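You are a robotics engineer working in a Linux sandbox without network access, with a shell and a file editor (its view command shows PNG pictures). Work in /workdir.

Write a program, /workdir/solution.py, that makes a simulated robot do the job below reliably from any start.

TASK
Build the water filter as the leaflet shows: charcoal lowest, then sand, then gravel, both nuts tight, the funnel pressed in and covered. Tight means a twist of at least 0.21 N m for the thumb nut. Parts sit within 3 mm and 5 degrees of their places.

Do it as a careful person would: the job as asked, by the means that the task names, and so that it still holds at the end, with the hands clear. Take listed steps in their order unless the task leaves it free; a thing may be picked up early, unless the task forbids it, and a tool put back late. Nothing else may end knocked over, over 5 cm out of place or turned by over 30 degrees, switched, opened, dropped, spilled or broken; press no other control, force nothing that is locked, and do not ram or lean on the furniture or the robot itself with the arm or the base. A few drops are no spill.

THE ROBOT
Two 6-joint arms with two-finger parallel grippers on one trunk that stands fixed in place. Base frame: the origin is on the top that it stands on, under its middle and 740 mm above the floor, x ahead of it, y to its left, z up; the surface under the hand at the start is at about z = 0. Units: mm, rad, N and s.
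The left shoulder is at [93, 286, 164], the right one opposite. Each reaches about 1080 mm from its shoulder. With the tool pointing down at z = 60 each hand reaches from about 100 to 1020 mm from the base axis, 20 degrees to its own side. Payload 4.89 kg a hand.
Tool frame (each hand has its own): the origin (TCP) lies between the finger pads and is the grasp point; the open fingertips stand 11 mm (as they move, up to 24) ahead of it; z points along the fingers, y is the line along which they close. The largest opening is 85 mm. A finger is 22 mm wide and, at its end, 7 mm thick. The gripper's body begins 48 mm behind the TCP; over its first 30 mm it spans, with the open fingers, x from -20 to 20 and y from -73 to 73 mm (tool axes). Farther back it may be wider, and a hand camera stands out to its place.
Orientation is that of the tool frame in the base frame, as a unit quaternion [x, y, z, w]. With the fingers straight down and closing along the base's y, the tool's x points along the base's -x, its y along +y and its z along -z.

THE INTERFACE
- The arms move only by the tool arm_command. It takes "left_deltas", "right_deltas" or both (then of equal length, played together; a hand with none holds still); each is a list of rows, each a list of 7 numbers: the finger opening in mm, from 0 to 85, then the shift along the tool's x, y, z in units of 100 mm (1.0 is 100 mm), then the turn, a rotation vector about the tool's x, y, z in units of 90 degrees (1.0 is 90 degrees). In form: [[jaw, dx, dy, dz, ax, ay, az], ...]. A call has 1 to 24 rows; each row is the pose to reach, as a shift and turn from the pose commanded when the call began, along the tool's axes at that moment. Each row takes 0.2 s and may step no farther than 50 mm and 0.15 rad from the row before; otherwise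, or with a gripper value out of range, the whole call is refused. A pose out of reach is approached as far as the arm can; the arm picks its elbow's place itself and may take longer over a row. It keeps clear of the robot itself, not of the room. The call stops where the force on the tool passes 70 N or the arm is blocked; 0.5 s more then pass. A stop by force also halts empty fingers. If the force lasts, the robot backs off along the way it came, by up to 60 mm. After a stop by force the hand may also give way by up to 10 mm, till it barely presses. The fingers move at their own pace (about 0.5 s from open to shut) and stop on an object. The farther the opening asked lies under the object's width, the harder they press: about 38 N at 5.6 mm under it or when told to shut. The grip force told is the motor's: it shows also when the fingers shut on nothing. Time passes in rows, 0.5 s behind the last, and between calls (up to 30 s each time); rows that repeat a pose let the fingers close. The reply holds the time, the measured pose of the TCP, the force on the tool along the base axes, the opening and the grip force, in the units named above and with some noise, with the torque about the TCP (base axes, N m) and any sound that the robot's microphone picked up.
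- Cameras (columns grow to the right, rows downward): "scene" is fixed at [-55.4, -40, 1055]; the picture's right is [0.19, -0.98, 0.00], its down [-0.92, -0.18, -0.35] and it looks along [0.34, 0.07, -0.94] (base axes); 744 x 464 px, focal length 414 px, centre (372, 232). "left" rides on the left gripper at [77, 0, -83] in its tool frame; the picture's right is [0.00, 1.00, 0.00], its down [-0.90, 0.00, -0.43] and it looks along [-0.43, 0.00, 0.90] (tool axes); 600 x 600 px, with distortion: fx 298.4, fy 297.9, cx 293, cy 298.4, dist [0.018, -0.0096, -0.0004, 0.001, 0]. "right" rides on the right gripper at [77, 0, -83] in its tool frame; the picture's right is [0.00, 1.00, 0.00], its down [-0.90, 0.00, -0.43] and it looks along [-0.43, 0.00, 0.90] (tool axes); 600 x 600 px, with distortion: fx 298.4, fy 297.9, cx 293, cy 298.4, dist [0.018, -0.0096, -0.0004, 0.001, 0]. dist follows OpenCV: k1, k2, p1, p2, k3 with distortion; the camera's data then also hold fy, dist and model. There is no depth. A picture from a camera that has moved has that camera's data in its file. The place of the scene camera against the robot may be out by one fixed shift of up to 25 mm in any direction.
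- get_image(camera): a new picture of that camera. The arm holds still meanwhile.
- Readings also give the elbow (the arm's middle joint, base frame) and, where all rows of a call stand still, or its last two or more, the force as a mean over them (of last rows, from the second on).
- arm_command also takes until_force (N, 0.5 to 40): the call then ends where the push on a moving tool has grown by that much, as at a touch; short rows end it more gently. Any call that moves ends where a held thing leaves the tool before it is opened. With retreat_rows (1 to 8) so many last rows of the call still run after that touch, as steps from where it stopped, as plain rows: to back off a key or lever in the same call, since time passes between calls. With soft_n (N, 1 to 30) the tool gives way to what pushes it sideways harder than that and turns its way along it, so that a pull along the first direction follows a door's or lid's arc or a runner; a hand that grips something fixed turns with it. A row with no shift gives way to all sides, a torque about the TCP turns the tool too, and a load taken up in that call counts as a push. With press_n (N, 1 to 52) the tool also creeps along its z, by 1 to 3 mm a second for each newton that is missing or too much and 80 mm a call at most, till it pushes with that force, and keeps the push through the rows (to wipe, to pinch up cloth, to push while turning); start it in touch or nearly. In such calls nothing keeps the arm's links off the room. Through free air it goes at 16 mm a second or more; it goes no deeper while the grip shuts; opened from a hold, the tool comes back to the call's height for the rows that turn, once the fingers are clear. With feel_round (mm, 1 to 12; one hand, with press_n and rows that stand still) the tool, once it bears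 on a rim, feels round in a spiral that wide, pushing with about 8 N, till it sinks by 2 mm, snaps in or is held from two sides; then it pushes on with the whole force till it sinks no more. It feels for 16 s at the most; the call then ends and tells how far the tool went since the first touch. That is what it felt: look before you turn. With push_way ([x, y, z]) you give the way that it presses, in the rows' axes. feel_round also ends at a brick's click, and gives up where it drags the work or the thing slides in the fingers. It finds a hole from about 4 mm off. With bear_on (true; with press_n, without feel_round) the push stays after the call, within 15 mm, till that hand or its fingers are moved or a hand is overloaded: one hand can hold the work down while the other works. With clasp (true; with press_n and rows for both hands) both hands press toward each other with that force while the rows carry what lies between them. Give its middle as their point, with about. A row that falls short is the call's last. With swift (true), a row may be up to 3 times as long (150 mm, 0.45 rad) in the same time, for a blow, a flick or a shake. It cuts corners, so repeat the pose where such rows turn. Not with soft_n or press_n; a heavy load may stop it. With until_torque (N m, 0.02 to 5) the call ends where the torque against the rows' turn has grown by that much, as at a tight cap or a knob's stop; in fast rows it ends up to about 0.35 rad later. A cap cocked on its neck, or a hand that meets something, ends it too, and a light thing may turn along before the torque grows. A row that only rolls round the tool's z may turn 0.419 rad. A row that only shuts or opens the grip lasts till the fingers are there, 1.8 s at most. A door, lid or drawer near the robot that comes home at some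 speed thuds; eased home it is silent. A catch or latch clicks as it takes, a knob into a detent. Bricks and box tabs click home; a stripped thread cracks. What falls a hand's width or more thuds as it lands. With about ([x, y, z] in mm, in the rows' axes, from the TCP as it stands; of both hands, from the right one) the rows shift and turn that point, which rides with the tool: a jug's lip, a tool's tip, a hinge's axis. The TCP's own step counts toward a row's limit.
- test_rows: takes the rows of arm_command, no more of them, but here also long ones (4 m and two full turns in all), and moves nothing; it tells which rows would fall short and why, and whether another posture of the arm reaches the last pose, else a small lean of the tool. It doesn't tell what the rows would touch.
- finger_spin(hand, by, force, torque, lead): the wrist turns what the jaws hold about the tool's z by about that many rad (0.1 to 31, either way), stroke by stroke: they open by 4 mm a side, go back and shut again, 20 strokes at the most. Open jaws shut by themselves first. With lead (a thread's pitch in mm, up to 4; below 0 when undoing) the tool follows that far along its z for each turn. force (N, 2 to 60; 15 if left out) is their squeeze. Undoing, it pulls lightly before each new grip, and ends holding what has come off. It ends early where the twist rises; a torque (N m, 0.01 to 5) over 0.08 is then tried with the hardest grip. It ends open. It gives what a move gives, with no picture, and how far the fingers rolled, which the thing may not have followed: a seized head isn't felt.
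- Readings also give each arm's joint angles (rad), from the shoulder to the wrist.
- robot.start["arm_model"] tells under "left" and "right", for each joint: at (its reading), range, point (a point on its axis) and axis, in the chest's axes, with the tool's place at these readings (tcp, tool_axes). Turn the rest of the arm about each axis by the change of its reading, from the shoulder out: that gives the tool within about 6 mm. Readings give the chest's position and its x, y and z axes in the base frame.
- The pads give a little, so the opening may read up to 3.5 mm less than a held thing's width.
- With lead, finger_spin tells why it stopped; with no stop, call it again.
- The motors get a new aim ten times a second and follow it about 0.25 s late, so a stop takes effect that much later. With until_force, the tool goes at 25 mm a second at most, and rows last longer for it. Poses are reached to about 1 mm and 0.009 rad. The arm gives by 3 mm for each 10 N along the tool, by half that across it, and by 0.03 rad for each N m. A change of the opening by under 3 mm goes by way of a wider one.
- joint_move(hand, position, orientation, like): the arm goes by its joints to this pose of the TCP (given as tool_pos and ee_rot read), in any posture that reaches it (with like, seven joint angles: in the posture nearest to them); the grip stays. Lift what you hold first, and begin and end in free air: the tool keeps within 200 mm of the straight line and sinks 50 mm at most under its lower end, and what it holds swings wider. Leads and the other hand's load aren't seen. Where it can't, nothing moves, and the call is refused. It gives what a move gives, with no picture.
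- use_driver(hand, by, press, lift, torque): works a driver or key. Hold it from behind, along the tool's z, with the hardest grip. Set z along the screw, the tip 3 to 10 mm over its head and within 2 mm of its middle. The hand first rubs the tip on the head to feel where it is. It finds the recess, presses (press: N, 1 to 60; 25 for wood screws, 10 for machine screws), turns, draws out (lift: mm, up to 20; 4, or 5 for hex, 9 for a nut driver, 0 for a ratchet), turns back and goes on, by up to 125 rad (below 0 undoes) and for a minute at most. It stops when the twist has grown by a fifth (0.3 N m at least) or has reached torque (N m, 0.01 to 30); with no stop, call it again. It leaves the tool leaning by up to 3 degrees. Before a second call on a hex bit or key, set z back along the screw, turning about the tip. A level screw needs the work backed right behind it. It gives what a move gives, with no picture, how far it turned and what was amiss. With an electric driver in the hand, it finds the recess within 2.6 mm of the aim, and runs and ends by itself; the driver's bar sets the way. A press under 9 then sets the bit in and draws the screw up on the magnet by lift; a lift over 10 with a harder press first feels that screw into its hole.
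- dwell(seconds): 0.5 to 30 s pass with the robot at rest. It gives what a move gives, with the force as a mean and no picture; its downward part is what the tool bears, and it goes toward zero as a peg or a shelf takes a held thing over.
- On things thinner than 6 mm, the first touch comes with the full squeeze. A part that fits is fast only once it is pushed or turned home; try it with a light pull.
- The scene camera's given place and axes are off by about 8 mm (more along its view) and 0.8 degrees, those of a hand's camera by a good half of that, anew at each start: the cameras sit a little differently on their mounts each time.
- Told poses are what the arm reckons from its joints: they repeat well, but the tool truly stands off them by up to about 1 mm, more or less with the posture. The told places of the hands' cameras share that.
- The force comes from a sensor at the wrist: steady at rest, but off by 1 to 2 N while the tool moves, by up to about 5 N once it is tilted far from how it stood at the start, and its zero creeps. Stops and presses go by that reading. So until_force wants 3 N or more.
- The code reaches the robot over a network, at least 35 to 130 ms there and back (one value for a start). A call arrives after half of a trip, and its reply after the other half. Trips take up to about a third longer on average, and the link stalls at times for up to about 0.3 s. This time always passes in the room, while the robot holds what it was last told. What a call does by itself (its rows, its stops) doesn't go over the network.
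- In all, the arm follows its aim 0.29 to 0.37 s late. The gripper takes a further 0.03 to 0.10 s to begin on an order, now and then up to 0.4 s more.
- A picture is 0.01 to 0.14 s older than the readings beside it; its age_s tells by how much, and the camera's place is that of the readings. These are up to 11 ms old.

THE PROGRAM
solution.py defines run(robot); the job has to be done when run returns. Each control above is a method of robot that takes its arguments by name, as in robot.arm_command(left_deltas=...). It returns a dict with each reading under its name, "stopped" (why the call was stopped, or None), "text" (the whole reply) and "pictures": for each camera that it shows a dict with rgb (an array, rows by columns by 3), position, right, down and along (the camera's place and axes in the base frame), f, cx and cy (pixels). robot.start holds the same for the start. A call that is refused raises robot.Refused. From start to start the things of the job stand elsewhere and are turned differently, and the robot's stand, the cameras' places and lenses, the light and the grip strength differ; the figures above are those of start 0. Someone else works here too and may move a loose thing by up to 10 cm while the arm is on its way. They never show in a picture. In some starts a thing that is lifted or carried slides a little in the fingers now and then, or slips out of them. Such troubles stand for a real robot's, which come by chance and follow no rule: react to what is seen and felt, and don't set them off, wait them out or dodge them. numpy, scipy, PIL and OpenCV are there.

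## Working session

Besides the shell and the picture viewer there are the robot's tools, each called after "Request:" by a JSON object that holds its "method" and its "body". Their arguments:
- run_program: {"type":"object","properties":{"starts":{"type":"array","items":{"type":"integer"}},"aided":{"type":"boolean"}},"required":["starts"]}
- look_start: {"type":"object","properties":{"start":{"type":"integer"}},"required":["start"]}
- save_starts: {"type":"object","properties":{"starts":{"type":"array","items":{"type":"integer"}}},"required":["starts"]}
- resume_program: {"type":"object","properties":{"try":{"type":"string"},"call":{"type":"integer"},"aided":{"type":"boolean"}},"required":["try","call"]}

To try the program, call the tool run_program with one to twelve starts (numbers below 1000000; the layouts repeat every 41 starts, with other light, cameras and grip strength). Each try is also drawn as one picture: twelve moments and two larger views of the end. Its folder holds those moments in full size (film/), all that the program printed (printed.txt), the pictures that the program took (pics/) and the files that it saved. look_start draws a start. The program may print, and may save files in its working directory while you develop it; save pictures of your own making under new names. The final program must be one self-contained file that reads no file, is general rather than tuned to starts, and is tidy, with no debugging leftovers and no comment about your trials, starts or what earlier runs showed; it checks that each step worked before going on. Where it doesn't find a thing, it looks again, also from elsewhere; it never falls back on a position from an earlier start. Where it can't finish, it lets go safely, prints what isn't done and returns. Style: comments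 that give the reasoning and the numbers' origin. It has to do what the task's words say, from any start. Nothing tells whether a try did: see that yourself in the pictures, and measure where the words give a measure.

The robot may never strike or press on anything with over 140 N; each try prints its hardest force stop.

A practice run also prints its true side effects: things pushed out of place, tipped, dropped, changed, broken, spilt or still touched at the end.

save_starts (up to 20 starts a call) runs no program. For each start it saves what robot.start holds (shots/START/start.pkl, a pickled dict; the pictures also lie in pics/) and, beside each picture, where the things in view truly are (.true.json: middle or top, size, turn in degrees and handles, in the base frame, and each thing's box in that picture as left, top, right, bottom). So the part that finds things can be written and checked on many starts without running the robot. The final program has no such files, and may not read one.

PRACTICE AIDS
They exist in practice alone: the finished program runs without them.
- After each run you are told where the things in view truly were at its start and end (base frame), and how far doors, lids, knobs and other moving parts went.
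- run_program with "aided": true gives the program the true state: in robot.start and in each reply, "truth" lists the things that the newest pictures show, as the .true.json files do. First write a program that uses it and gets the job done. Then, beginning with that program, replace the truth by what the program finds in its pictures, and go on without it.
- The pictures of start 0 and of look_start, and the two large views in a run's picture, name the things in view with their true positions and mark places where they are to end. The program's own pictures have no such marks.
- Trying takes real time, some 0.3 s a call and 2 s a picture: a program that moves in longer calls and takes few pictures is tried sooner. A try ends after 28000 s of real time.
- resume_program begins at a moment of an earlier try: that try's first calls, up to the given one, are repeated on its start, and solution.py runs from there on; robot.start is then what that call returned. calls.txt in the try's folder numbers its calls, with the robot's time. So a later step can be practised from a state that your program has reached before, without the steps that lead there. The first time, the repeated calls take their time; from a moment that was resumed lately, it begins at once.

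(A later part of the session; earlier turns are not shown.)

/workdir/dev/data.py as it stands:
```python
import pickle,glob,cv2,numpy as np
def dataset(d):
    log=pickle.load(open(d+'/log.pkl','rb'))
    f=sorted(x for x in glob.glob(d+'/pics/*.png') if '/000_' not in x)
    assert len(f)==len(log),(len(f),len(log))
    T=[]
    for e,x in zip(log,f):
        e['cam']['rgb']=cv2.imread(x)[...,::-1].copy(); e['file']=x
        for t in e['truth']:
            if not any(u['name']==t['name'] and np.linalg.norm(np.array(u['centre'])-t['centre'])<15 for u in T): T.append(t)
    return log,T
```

View /workdir/view/a.png

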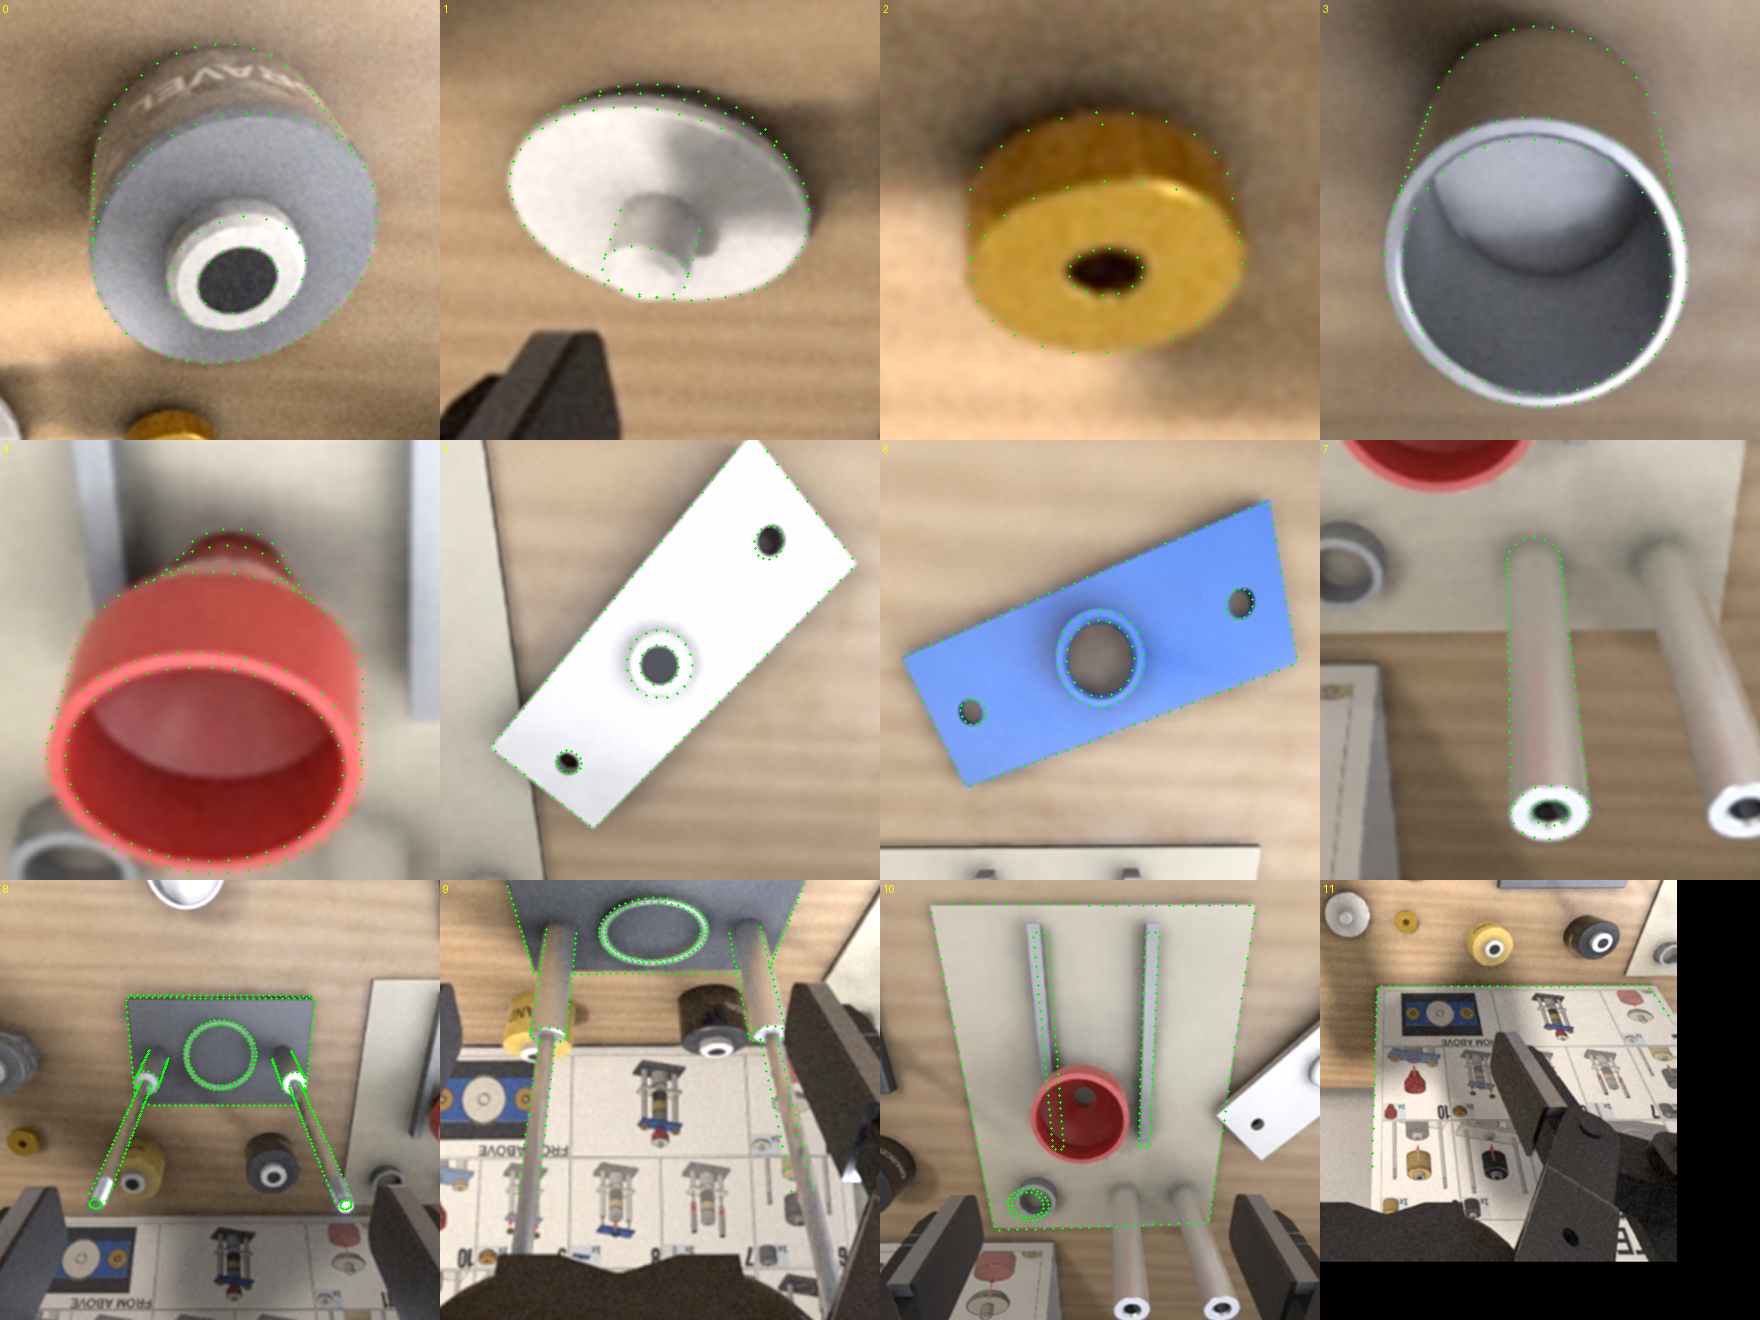

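```bash
cd /workdir && ls -la . src dev runs && wc -l src/*.py dev/*.py
```

```text
.:
total 48
drwxr-xr-x  9 agent agent 4096 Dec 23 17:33 .
drwxr-xr-x 22 root  root  4096 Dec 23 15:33 ..
drwxr-xr-x  2 agent agent 4096 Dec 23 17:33 dev
drwxr-xr-x  2 agent agent 4096 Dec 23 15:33 pics
drwxr-xr-x 16 agent agent 4096 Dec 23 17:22 runs
drwxr-xr-x 42 agent agent 4096 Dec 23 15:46 shots
-rw-r--r--  1 agent agent 4732 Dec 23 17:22 solution.py
drwxr-xr-x  2 agent agent 4096 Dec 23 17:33 src
drwxr-xr-x  3 agent agent 4096 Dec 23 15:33 start0
drwxr-xr-x  2 agent agent 4096 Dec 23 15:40 view

dev:
total 80
drwxr-xr-x 2 agent agent  4096 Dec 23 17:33 .
drwxr-xr-x 9 agent agent  4096 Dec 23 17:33 ..
-rw-r--r-- 1 agent agent  2602 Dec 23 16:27 base.py
-rwxr-xr-x 1 agent agent    51 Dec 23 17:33 build.sh
-rw-r--r-- 1 agent agent  1201 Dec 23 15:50 cam.py
-rw-r--r-- 1 agent agent   490 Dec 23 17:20 data.py
-rw-r--r-- 1 agent agent  2549 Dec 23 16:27 exp1.py
-rw-r--r-- 1 agent agent  3439 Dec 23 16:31 exp2.py
-rw-r--r-- 1 agent agent  1812 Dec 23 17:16 exp3.py
-rw-r--r-- 1 agent agent  2130 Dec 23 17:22 exp4.py
-rw-r--r-- 1 agent agent  1071 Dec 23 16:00 kin.py
-rw-r--r-- 1 agent agent   764 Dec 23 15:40 sheet.py
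-rw-r--r-- 1 agent agent 22037 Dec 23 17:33 sol.py
-rw-r--r-- 1 agent agent  1749 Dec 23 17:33 tools.py
-rw-r--r-- 1 agent agent   231 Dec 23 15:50 truth.py

runs:
total 64
drwxr-xr-x 16 agent agent 4096 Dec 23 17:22 .
drwxr-xr-x  9 agent agent 4096 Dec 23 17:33 ..
drwxr-xr-x  3 agent agent 4096 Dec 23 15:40 002_start1
drwxr-xr-x  4 agent agent 4096 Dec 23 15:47 004_start2
drwxr-xr-x  4 agent agent 4096 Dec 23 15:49 005_start2
drwxr-xr-x  4 agent agent 4096 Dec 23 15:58 006_start2
drwxr-xr-x  4 agent agent 4096 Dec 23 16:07 007_start2
drwxr-xr-x  4 agent agent 4096 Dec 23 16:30 008_start35
drwxr-xr-x  4 agent agent 4096 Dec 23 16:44 009_start35
drwxr-xr-x  4 agent agent 4096 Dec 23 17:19 010_start0
drwxr-xr-x  4 agent agent 4096 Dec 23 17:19 010_start12
drwxr-xr-x  4 agent agent 4096 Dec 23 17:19 010_start13
drwxr-xr-x  4 agent agent 4096 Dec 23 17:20 010_start22
drwxr-xr-x  4 agent agent 4096 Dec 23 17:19 010_start25
drwxr-xr-x  4 agent agent 4096 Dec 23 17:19 010_start7
drwxr-xr-x  4 agent agent 4096 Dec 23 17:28 011_start31

src:
total 36
drwxr-xr-x 2 agent agent  4096 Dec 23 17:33 .
drwxr-xr-x 9 agent agent  4096 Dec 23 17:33 ..
-rw-r--r-- 1 agent agent  1952 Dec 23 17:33 10_geom.py
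-rw-r--r-- 1 agent agent 10993 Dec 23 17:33 20_shapes.py
-rw-r--r-- 1 agent agent  9092 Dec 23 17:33 30_vision.py
   82 src/10_geom.py
  220 src/20_shapes.py
  180 src/30_vision.py
   51 dev/base.py
   25 dev/cam.py
   11 dev/data.py
   45 dev/exp1.py
   53 dev/exp2.py
   30 dev/exp3.py
   35 dev/exp4.py
   21 dev/kin.py
   15 dev/sheet.py
  482 dev/sol.py
   31 dev/tools.py
    7 dev/truth.py
 1288 total
```

```bash
cd /workdir && cat src/10_geom.py src/20_shapes.py
```

```text
import itertools
import math

import cv2
import numpy as np
from scipy import ndimage
from scipy.optimize import least_squares
from scipy.spatial.transform import Rotation

# ---------------------------------------------------------------------------------------------
# Poses are 4 x 4 matrices; lengths are in mm and angles in rad.
# ---------------------------------------------------------------------------------------------

UP = np.array([0.0, 0.0, 1.0])
DEG = math.pi / 180


def pose(position=(0, 0, 0), rotation=None):
    T = np.eye(4)
    T[:3, 3] = position
    if rotation is not None:
        T[:3, :3] = rotation
    return T


def shift(x, y, z):
    return pose((x, y, z))


def turn(x, y, z):
    """The pose that turns by the rotation vector (x, y, z)."""
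    return pose(rotation=cv2.Rodrigues(np.array([x, y, z], float))[0])


def inverse(T):
    return pose(-T[:3, :3].T @ T[:3, 3], T[:3, :3].T)


def apply(T, points):
    return np.asarray(points) @ T[:3, :3].T + T[:3, 3]


def rotvec(T):
    return Rotation.from_matrix(T[:3, :3]).as_rotvec()


def twist(v):
    """The pose for a shift v[:3] and a rotation vector v[3:]."""
    return shift(*v[:3]) @ turn(*v[3:])


def norm(v):
    return np.linalg.norm(v, axis=-1)


def unit(v):
    return v / np.maximum(norm(v), 1e-9)[..., None]


def angle_between(a, b):
    return math.acos(np.clip(unit(np.asarray(a)) @ unit(np.asarray(b)), -1, 1))


def heading(T):
    return math.atan2(T[1, 0], T[0, 0])


def wrap(angle, period=2 * math.pi):
    return (angle + period / 2) % period - period / 2


def swing(a, b):
    """The smallest turn that takes direction a to direction b."""
    axis = np.cross(a, b)
    return turn(*unit(axis) * angle_between(a, b))


def downward(x, y, z, yaw=0.0, lean=0.0):
    """A tool that points down; its camera looks toward yaw, and lean tips the fingers that way."""
    return shift(x, y, z) @ turn(0, 0, yaw) @ turn(0, math.pi - lean, 0)


# ---------------------------------------------------------------------------------------------
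# Solids. Each gives a signed distance (for hiding and collisions), points on its skin, and the
# edges that a camera sees as rows of (point, tangent, normal of one face, normal of the other).
# ---------------------------------------------------------------------------------------------

def spaced(a, b, step):
    n = max(1, round(float(norm(np.subtract(b, a))) / step))
    return np.linspace(a, b, 2 * n + 1)[1::2]


def circle(radius, z, normals=((0, 1), (0, 1)), at=(0, 0)):
    """A circular edge; the faces' normals are given as (radial, axial)."""
    a = np.linspace(0, 2 * math.pi, max(14, round(radius * 1.6)), endpoint=False)
    out = np.stack([np.cos(a), np.sin(a), 0 * a], 1)
    faces = [out * radial + UP * axial for radial, axial in normals]
    return np.stack([out * radius + (*at, z), np.cross(UP, out), *faces], 1)


class Box:
    def __init__(self, low, high, frame=np.eye(4), step=5.0):
        self.half = (np.array(high, float) - low) / 2
        self.frame = frame @ pose(self.half + low)
        self.back = inverse(self.frame)
        self.step = step

    def distance(self, points):
        q = np.abs(apply(self.back, points)) - self.half
        return norm(np.maximum(q, 0)) + np.minimum(q.max(-1), 0)

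    def skin(self):
        axes = [np.linspace(-h, h, math.ceil(2 * h / self.step) + 1) for h in self.half]
        grid = np.stack(np.meshgrid(*axes), -1).reshape(-1, 3)
        return apply(self.frame, grid[(np.abs(grid) > self.half - 1e-6).any(1)])

    def edges(self, faces=(1, -1)):
        """The rims of the top (1) and bottom (-1) faces."""
        rows = []
        for up, (i, j), side in itertools.product(faces, ((0, 1), (1, 0)), (1, -1)):
            along, out = np.eye(3)[i], np.eye(3)[j] * side
            middle = (out + UP * up) * self.half
            for p in spaced(middle - along * self.half, middle + along * self.half, self.step):
                rows.append([p, along, out, UP * up])
        rows = np.array(rows) @ self.frame[:3, :3].T
        rows[:, 0] += self.frame[:3, 3]
        return rows


class Lathe:
    """A turned solid. The profile runs (radius, z) outward along the foot and back over the top."""
    GRAIN = 0.25

    def __init__(self, profile, at=(0, 0)):
        self.profile = np.array(profile, float)
        self.at = np.array([*at, 0.0])
        run = unit(np.roll(self.profile, -1, 0) - self.profile)
        self.normals = np.stack([run[:, 1], -run[:, 0]], 1)
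        self.low = np.array([0, self.profile[:, 1].min() - 3])
        self.high = self.profile.max(0) + 3
        solid = np.zeros(((self.high - self.low) / self.GRAIN + 2).astype(int)[::-1], np.uint8)
        cv2.fillPoly(solid, [np.round((self.profile - self.low) / self.GRAIN).astype(np.int32)], 1)
        outside, inside = (ndimage.distance_transform_edt(m) for m in (1 - solid, solid))
        self.table = self.GRAIN * (outside - np.maximum(inside - 1, 0))

    def distance(self, points):
        p = points - self.at
        q = np.stack([np.hypot(p[..., 0], p[..., 1]), p[..., 2]], -1)
        near = np.clip(q, self.low, self.high)
        cell = np.round((near - self.low) / self.GRAIN).astype(int)
        return self.table[cell[..., 1], cell[..., 0]] + norm(q - near)

    def skin(self):
        rings = [p for a, b in zip(self.profile, np.roll(self.profile, -1, 0))
                 for p in (a, *spaced(a, b, 6.0)) if p[0] > 2]
        return np.concatenate([circle(r, z)[:, 0] for r, z in rings]) + self.at

    def edges(self, *corners):
        """The circles at these corners of the profile."""
        return np.concatenate([circle(*self.profile[i], self.normals[[i - 1, i]], self.at[:2])
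                               for i in corners])

    def flanks(self, *sides):
        """Rows of (x, y, radius, z, radial normal, axial normal) along these sides of the profile."""
        return np.array([[*self.at[:2], *p, *self.normals[i]] for i in sides
                         for p in spaced(self.profile[i], self.profile[i + 1], 4.0)])


class Shape:
    """Solids with the edges and round flanks by which a camera knows them."""

    def __init__(self, solids, edges=(), flanks=()):
        self.solids = solids
        self.edges = np.concatenate([np.zeros((0, 4, 3)), *edges]).astype(np.float32)
        self.flanks = np.concatenate([np.zeros((0, 6)), *flanks]).astype(np.float32)
        self.skin = np.concatenate([s.skin() for s in solids])
        self.middle = (self.skin.min(0) + self.skin.max(0)) / 2
        self.reach = float(norm(self.skin - self.middle).max())

    def distance(self, points):
        return np.min([s.distance(points) for s in self.solids], 0)

    def outline(self, eyes, stride=1):
        """Points, tangents and whether they face the eye, each (eyes, points), in the shape's frame."""
        eyes = eyes.astype(np.float32)
        p, t, first, second = self.edges[::stride].transpose(1, 0, 2)
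        facing = np.maximum(eyes @ first.T - (p * first).sum(1), eyes @ second.T - (p * second).sum(1))
        points = [np.broadcast_to(p, (len(eyes), *p.shape))]
        tangents = [np.broadcast_to(t, points[0].shape)]
        seen = [facing > 0]
        if len(self.flanks):
            x, y, r, z, radial, axial = self.flanks[::stride].T
            dx, dy = eyes[:, :1] - x, eyes[:, 1:2] - y
            away = np.hypot(dx, dy) + 1e-6
            # On a flank's outline the line of sight grazes the surface.
            cos = (r - axial / radial * (eyes[:, 2:] - z)) / away
            sin = np.sqrt(np.maximum(1 - cos * cos, 0))
            for s in (sin, -sin):
                ux, uy = (dx * cos - dy * s) / away, (dy * cos + dx * s) / away
                points.append(np.stack([x + r * ux, y + r * uy, z + 0 * ux], -1))
                tangents.append(np.stack([-axial * ux, -axial * uy, radial + 0 * ux], -1))
                seen.append(np.abs(cos) < 0.9)
        return tuple(np.concatenate(v, 1) for v in (points, tangents, seen))

    def hides(self, points, eye):
        """Which of the points lie behind this shape; all in the shape's frame."""
        way = unit(eye - points)
        middle = ((self.middle - points) * way).sum(1)
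        near = (norm(points + way * middle[:, None] - self.middle) < self.reach) & (middle > -self.reach)
        hidden = np.zeros(len(points), bool)
        if near.any():
            steps = np.arange(-self.reach, self.reach, 2.5) + middle[near, None]
            steps = np.clip(steps, 1.5, norm(eye - points[near])[:, None] - 30)
            probes = points[near, None] + way[near, None] * steps[..., None]
            hidden[near] = (self.distance(probes) < -0.3).any(1)
        return hidden


def turned(profile, corners, sides, *marks):
    body = Lathe(profile)
    return Shape([body], [body.edges(*corners), *marks], [body.flanks(*sides)])


# The parts' measures, taken from close pictures and the jaws' readings. A part's frame has its
# origin in the middle of its foot and z along its axis; a plate's x runs along its length.
ROD_X, ROD_TOP = 55.0, 223.0
CUP = turned([(0, 0), (27, 0), (27, 52), (24, 52), (24, 3), (0, 3)], (1, 2, 3), (1,))
CARTRIDGE = turned([(0, 8), (12.5, 8), (12.5, 0), (26, 0), (26, 36), (12, 36), (12, 42), (0, 43)],
                   (2, 3, 4, 6), (3,), circle(7, 43))
SLEEVE = turned([(4.7, 0), (10, 0), (10, 108.5), (4.7, 108.5)], (0, 1, 2, 3), (1,))
NUT = turned([(4.1, 0), (8, 0), (8, 5), (15, 5), (15, 15), (4.1, 15)], (0, 1, 3, 4, 5), (3,))
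FUNNEL = turned([(8, 0), (12, 0), (12, 10), (16, 10), (16, 14), (29, 32), (29, 52), (25.5, 52),
                 (25.5, 33), (8, 12)], (1, 3, 5, 6, 7), (1, 4, 5))
LID = turned([(0, 0), (25, 0), (25, 8), (29.5, 8), (29.5, 12), (8, 12), (8, 27), (0, 27)],
             (1, 3, 4, 6), (5,))


def plate(bottom, top, bosses, edges):
    slab = Box((-72, -27, bottom), (72, 27, top))
    holes = [circle(5, z, ((0, up), (0, up)), (x, 0))
             for x in (-ROD_X, ROD_X) for z, up in ((top, 1), (bottom, -1))]
    return Shape([slab, *bosses], [slab.edges(), *holes, *edges])


NIPPLE = Lathe([(0, 0), (10, 0), (10, 9), (12, 17), (12, 23), (0, 24)])
COLLAR = Lathe([(12.5, 0), (16, 0), (16, 19), (12.5, 19)])
SPOUT_PLATE = plate(9, 17, [NIPPLE],
                    [NIPPLE.edges(1, 4), circle(7, 24), circle(6, 0, ((0, -1), (0, -1)))])
TOP_PLATE = plate(0, 8, [COLLAR], [COLLAR.edges(0, 2, 3)])

SOLE = Box((-80, -50, 0), (80, 50, 12))
RING = Lathe([(28.5, 12), (32, 12), (32, 16), (28.5, 16)])
RODS = [Lathe([(0, 12), (9, 12), (9, 80), (4, 80), (4, 220), (2.5, ROD_TOP), (0, ROD_TOP)], (x, 0))
        for x in (-ROD_X, ROD_X)]
STAND = Shape([SOLE, RING, *RODS],
              [SOLE.edges(), RING.edges(2, 3), *(r.edges(2, 5) for r in RODS)],
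              [r.flanks(1, 3) for r in RODS])

# The parts holder is a board with two rails and a ring; the leaflet is an A3 card that leans back.
BOARD = Box((-95, -120, 0), (95, 120, 5), step=8.0)
RAILS = [Box((x - 4, -105, 5), (x + 4, 35, 17)) for x in (-32, 32)]
SOCKET = Lathe([(12.5, 5), (16, 5), (16, 17), (12.5, 17)], (60, 85))
HOLDER = Shape([BOARD, *RAILS, SOCKET], [b.edges((1,)) for b in (BOARD, *RAILS)] + [SOCKET.edges(2, 3)])
CARD = Box((-210, 0, -2), (210, 297, 0), turn(63 * DEG, 0, 0), step=12.0)
LEAFLET = Shape([CARD, Box((-200, 5, 0), (200, 193, 3), step=16.0)], [CARD.edges((1,))])


def tip_reach(opening):
    """How far the fingertips stand ahead of the TCP: they swing on 57.5 mm links, from 11 to 24."""
    return 11 - 43.6 + math.sqrt(57.5 ** 2 - (opening / 2 - 5) ** 2)


def bar(a, b, thickness, width):
    """A link of the gripper between two (y, z) points."""
    length = math.dist(a, b)
    frame = shift(0, *a) @ turn(math.atan2(b[1] - a[1], b[0] - a[0]), 0, 0)
    return Box((-width / 2, 0, -thickness / 2), (width / 2, length, thickness / 2), frame, 12.0)


WRIST = Lathe([(0, -190), (39, -190), (39, -95), (0, -95)])
HOUSING = [WRIST, Box((-20, -40, -100), (20, 40, -48), step=12.0),
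           Box((-57, -16, -120), (-33, 16, -77), step=12.0),
           Box((63, -14, -114), (93, 14, -77), step=12.0),
           Box((0, -10, -6), (34, 10, 6), shift(36, 0, -120) @ turn(0, -25 * DEG, 0), 12.0)]


def gripper(opening, known={}):
    """The hand in its tool frame, from the robot's description and pictures by the other hand."""
    opening = round(opening)
    if opening not in known:
        y, z = opening / 2, tip_reach(opening)
        knee = (63 + 10 * (opening / 85) ** 2 - 6, -62 - 14 * opening / 85)
        solids = list(HOUSING)
        for s in (1, -1):
            solids += [bar((s * (y + 4.5), z - 12), (s * (y + 4.5), z), 9, 22),
                       bar((s * (y + 7.5), z - 42), (s * (y + 7.5), z - 12), 15, 22),
                       bar((s * (y + 9), z - 39), (s * 13, -74), 12, 39),
                       bar((s * (y + 24), z - 40), (s * knee[0], knee[1] - 5), 13, 29)]
        known[opening] = Shape(solids)
    return known[opening]
```

```bash
cd /workdir && cat src/30_vision.py dev/tools.py dev/kin.py dev/build.sh
```

```text
# ---------------------------------------------------------------------------------------------
# Vision: a shape's edges are projected into the hand cameras' pictures and laid on their edges.
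# ---------------------------------------------------------------------------------------------

def camera_pose(picture):
    axes = np.stack([picture['right'], picture['down'], picture['along']], 1)
    return pose(picture['position'], Rotation.from_matrix(axes).as_matrix())


class Lens:
    """A hand camera. 'told' is its given place on the tool, 'mount' the calibrated one."""

    def __init__(self, picture, tool):
        self.told = inverse(tool) @ camera_pose(picture)
        self.mount = self.told.copy()
        self.focal = np.array([picture['f'], picture.get('fy', picture['f'])], np.float32)
        self.centre = np.array([picture['cx'], picture['cy']], np.float32)
        self.size = picture['rgb'].shape[1::-1]
        K = np.array([[self.focal[0], 0, self.centre[0]], [0, self.focal[1], self.centre[1]], [0, 0, 1]])
        dist = np.array(picture.get('dist', np.zeros(5)), float)
        self.maps = cv2.initUndistortRectifyMap(K, dist, None, K, self.size, cv2.CV_32FC1)

    def pixels(self, points):
        """Pixels of points in the camera's frame."""
        return points[..., :2] / np.maximum(points[..., 2:], 1) * self.focal + self.centre


class View:
    """One picture, freed of distortion, with the tool's pose when it was taken."""

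    def __init__(self, lens, picture, opening):
        self.lens, self.opening = lens, opening
        self.tool = camera_pose(picture) @ inverse(lens.told)
        raw = np.asarray(picture['rgb'], np.float32)
        rgb = cv2.remap(raw, *lens.maps, cv2.INTER_CUBIC, borderMode=cv2.BORDER_REPLICATE)
        self.rgb = cv2.GaussianBlur(np.clip(rgb, 0, 255), (0, 0), 0.6)
        self.clear = self._clear_of_hand()
        self.field = self._edge_field() * self.clear

    def _clear_of_hand(self):
        clear = np.zeros(self.rgb.shape[:2], np.uint8)
        clear[4:-4, 4:-4] = 1
        for solid in gripper(self.opening).solids:
            points = apply(inverse(self.lens.mount), solid.skin())
            points = points[points[:, 2] > 20]
            if len(points) > 2:
                cv2.fillConvexPoly(clear, cv2.convexHull(self.lens.pixels(points).astype(np.int32)), 0)
        return cv2.erode(clear, np.ones((7, 7), np.uint8)) > 0

    def _edge_field(self):
        """Edge directions as doubled angles: length 1 at a clear edge, 0 where there is none."""
        level = np.log(cv2.GaussianBlur(self.rgb, (0, 0), 0.6) + 20)
        gradient = (cv2.Sobel(level, -1, 1, 0) + 1j * cv2.Sobel(level, -1, 0, 1)) / 8
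        square = (gradient ** 2).mean(2)
        parts = (square.real, square.imag, (np.abs(gradient) ** 2).mean(2))
        real, imag, power = (cv2.GaussianBlur(p, (0, 0), 0.9) for p in parts)
        # Wood grain and shadows change by under 3 % a pixel; a part's edge changes by more.
        return ((real + 1j * imag) / (power + 0.03 ** 2)).astype(np.complex64)

    @property
    def camera(self):
        return self.tool @ self.lens.mount

    def pixels(self, points):
        return self.lens.pixels(apply(inverse(self.camera), points))

    def cells(self, pixels):
        column, row = (np.clip(pixels[..., i] + 0.5, 0, self.lens.size[i] - 1).astype(np.intp)
                       for i in (0, 1))
        return row, column

    def shows(self, points):
        return self.clear[self.cells(self.pixels(points))]

    def colours(self, points):
        return self.rgb[self.cells(self.pixels(points))]


def rough_scores(shape, attitude, offsets, view, count=48):
    """How well the shape's edges agree with the picture at each offset; NaN where out of sight."""
    to_camera = inverse(view.camera)
    rotation = (to_camera[:3, :3] @ attitude[:3, :3]).astype(np.float32)
    stride = max(1, (len(shape.edges) + 2 * len(shape.flanks)) // count)
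    scores = np.full(len(offsets), np.nan, np.float32)
    shown = np.flatnonzero(view.shows(offsets + apply(attitude, shape.middle)))
    for chunk in np.array_split(shown, len(shown) // 2000 + 1):
        origins = apply(to_camera, offsets[chunk] + attitude[:3, 3]).astype(np.float32)
        points, tangents, facing = shape.outline(-origins @ rotation, stride)
        points, tangents = points @ rotation.T + origins[:, None], tangents @ rotation.T
        run = tangents[..., :2] * points[..., 2:] - points[..., :2] * tangents[..., 2:]
        run = run[..., 0] + 1j * run[..., 1]
        cells = view.cells(view.lens.pixels(points))
        agree = -(view.field[cells] * run.conj() / (run + 1e-6)).real
        counted = (facing & view.clear[cells]).sum(1)
        enough = counted > 0.55 * facing.sum(1)
        scores[chunk] = np.where(enough, (agree * facing).sum(1) / np.maximum(counted, 1), np.nan)
    return scores


class Thing:
    """A shape at a pose. 'score' is the share of its visible edges that the pictures bore out."""

    def __init__(self, shape, where, score=0.0):
        self.shape, self.pose, self.score = shape, where, score

    @property
    def middle(self):
        return apply(self.pose, self.shape.middle)

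    def skin(self):
        return apply(self.pose, self.shape.skin)

    def distance(self, points):
        return self.shape.distance(apply(inverse(self.pose), points))


def visible_edges(thing, view, others):
    """The thing's edge points and tangents, in its own frame, that nothing hides in this view."""
    eye = view.camera[:3, 3]
    points, tangents, seen = (v[0] for v in thing.shape.outline(apply(inverse(thing.pose), eye)[None]))
    world = apply(thing.pose, points)
    pixels = view.pixels(world)
    seen = seen & ((pixels > 5) & (pixels < np.subtract(view.lens.size, 6))).all(1)
    for cover in (thing, Thing(gripper(view.opening), view.tool), *others):
        back = inverse(cover.pose)
        seen[seen] = ~cover.shape.hides(apply(back, world[seen]), apply(back, eye))
    return points[seen], tangents[seen]


def edge_offsets(where, points, tangents, view, span):
    """For each edge point: how many pixels off the picture's edge lies, how clear that edge is,
    and how the point moves across the edge with a twist of the thing."""
    to_camera = inverse(view.camera) @ where
    p, t = apply(to_camera, points), tangents @ to_camera[:3, :3].T
    along = unit(t[:, :2] * p[:, 2:] - p[:, :2] * t[:, 2:])
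    across = along[:, ::-1] * (1, -1)
    steps = np.arange(-span - 1, span + 1.01, 0.5)
    line = view.lens.pixels(p)[:, None] + across[:, None] * steps[:, None]
    strips = [cv2.remap(view.rgb, (line + along[:, None] * side).astype(np.float32), None,
                        cv2.INTER_LINEAR, borderMode=cv2.BORDER_REPLICATE) for side in (-1, 0, 1)]
    profile = sum(strips) / 3
    slope = norm(profile[:, 2:] - profile[:, :-2]) / math.sqrt(3)
    sideways = norm(strips[2] - strips[0])[:, 2:-2] / (2 * math.sqrt(3))
    before, here, after = slope[:, :-2], slope[:, 1:-1], slope[:, 2:]
    contrast = np.maximum(here - sideways, 0) / (profile[:, 2:-2].mean(2) + 30)
    clearness = contrast ** 2 / (contrast ** 2 + 0.035 ** 2) * ((here >= before) & (here > after))
    best = (clearness * np.exp(-(steps[2:-2] / span) ** 2)).argmax(1)
    pick = np.arange(len(p)), best
    bend = np.minimum(before[pick] + after[pick] - 2 * here[pick], -1e-3)
    offset = steps[2:-2][best] + np.clip(0.25 * (before[pick] - after[pick]) / bend, -0.25, 0.25)
    pull = across * view.lens.focal / p[:, 2:]
    pull = np.column_stack([pull, -(pull * p[:, :2]).sum(1) / p[:, 2]]) @ to_camera[:3, :3]
    return offset, clearness[pick], np.hstack([pull, np.cross(points, pull)])


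def fit(thing, views, slack, others=(), spans=(4, 3, 2, 1.5)):
    """The thing moved onto the pictures' edges. slack is how far it may plausibly be off, as a
    twist in its own frame; spans are the widths of the search, in pixels, round by round."""
    where = thing.pose
    stiffness = 1 / np.square(slack)
    agreement = []
    for span in spans:
        moved = Thing(thing.shape, where)
        edges = [(view, *visible_edges(moved, view, others)) for view in views]
        edges = [e for e in edges if len(e[1]) >= 12]
        for _ in range(3):
            drift = inverse(thing.pose) @ where
            H, g = np.diag(stiffness), -stiffness * np.append(drift[:3, 3], rotvec(drift))
            agreement = []
            for view, points, tangents in edges:
                offset, clearness, J = edge_offsets(where, points, tangents, view, span)
                weight = 2 * clearness / (1 + (offset / (0.4 * span)) ** 2)
                H, g = H + J.T @ (J * weight[:, None]), g + J.T @ (weight * offset)
                agreement.append(np.mean(clearness * np.exp(-(offset / 1.2) ** 2)))
            where = where @ twist(np.linalg.solve(H, g))
    # An arm or an unknown thing may hide it in some views, so the worst third does not count.
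    best = sorted(agreement)[len(agreement) // 3:]
    return Thing(thing.shape, where, float(np.mean(best)) if best else 0.0)


import sys; sys.path.insert(0,'/workdir/dev')
import pickle,glob,time,re,json,os
from sol import *
from data import dataset
from sheet import sheet
SH={'filter stand':STAND,'steel cup':CUP,'spacer sleeve':SLEEVE,'spout plate':SPOUT_PLATE,'top plate':TOP_PLATE,'charcoal cartridge':CARTRIDGE,'sand cartridge':CARTRIDGE,'gravel cartridge':CARTRIDGE,'funnel lid':LID,'thumb nut':NUT,'funnel':FUNNEL,'parts holder':HOLDER,'leaflet':LEAFLET}
def lenses(start):
    d=pickle.load(open(f'/workdir/shots/{start}/start.pkl','rb')); L={}
    for h in ('left','right'):
        L[h]=Lens(d['pictures'][h],pose(d[h+'_tool_pos'],Rotation.from_matrix(np.array(d['arm_model'][h]['tool_axes']).T).as_matrix()))
    return L
def load_set(d):
    log,T=dataset(d); L=lenses(int(d.split('start')[-1]))
    V=[View(L[e['hand']],e['cam'],85) for e in log]
    for v,e in zip(V,log): v.tag=e['tag']; v.hand=e['hand']
    return L,V,T
def tpose(t):
    s=SH[t['name']]
    if t['name']=='leaflet': return shift(*t['centre'][:2],0)@turn(0,0,t['yaw']*DEG)@shift(0,-96,0)
    return shift(*t['centre'][:2],t['centre'][2]-t['size'][2]/2 if t['tilt'] else t['foot_top_z'][0])@turn(0,0,t['yaw']*DEG)
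def crop(view,things,centre,size,px=300,others=()):
    c=view.pixels(np.array(centre,float)); d=apply(inverse(view.camera),np.array(centre,float))[2]
    s=px/(size*298/d)
    M=np.array([[s,0,px/2-s*c[0]],[0,s,px/2-s*c[1]]])
    im=cv2.warpAffine(view.rgb,M,(px,px),flags=cv2.INTER_CUBIC)
    im=(255*np.clip(im/np.percentile(im,99.5),0,1)**0.8).astype(np.uint8)
    for t in things:
        p,_=visible_edges(t,view,others)
        for q in view.pixels(apply(t.pose,p)):
            q=M@[*q,1]; cv2.circle(im,(int(round(q[0])),int(round(q[1]))),1,(0,255,0),-1)
    return im
import math, numpy as np
def ik(hand,p,R):
    s=1 if hand=='left' else -1
    B=np.array([60,420*s,164.]); z=R[:,2]
    W=np.asarray(p)-242*z-B; d=math.hypot(W[0],W[1])
    if d<140: return None
    phi=math.atan2(W[1],W[0])+s*math.asin(134/d)
    u=np.array([math.cos(phi),math.sin(phi),0]); n=np.array([-u[1],u[0],0])
    a=np.cross(z,n); a/=np.linalg.norm(a)
    W1=W-100*a; r=W1@u; h=W1[2]
    c=(r*r+h*h-425**2-392**2)/(2*425*392)
    if abs(c)>=1: return None
    q4=math.acos(c); q2=math.atan2(r,h)-math.atan2(392*math.sin(q4),425+392*c)
    q5=q2+q4+math.pi/2-math.atan2(a@u,a[2])
    q6=math.acos(s*(z@n))
    x=-R[:,0]; q7=s*math.atan2(np.cross(a,x)@-z,a@x)
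    return np.array([-s*phi,q2,0,q4,q5,q6,q7])
if __name__=='__main__':
    from scipy.spatial.transform import Rotation as Rot
    print(ik('right',[400.5,-10.5,329.7],Rot.from_quat([0,0.901,-0.002,0.434]).as_matrix()).round(3),[0.906,-0.04,0.0,2.056,2.67,2.236,0.674])
    print(ik('left',[675.6,439.3,265.8],Rot.from_quat([0,1,0,0]).as_matrix()).round(3),[-0.25,0.274,0.0,1.464,1.737,1.571,-0.251])
#!/bin/bash
cd /workdir; cat src/*.py > dev/sol.py
```

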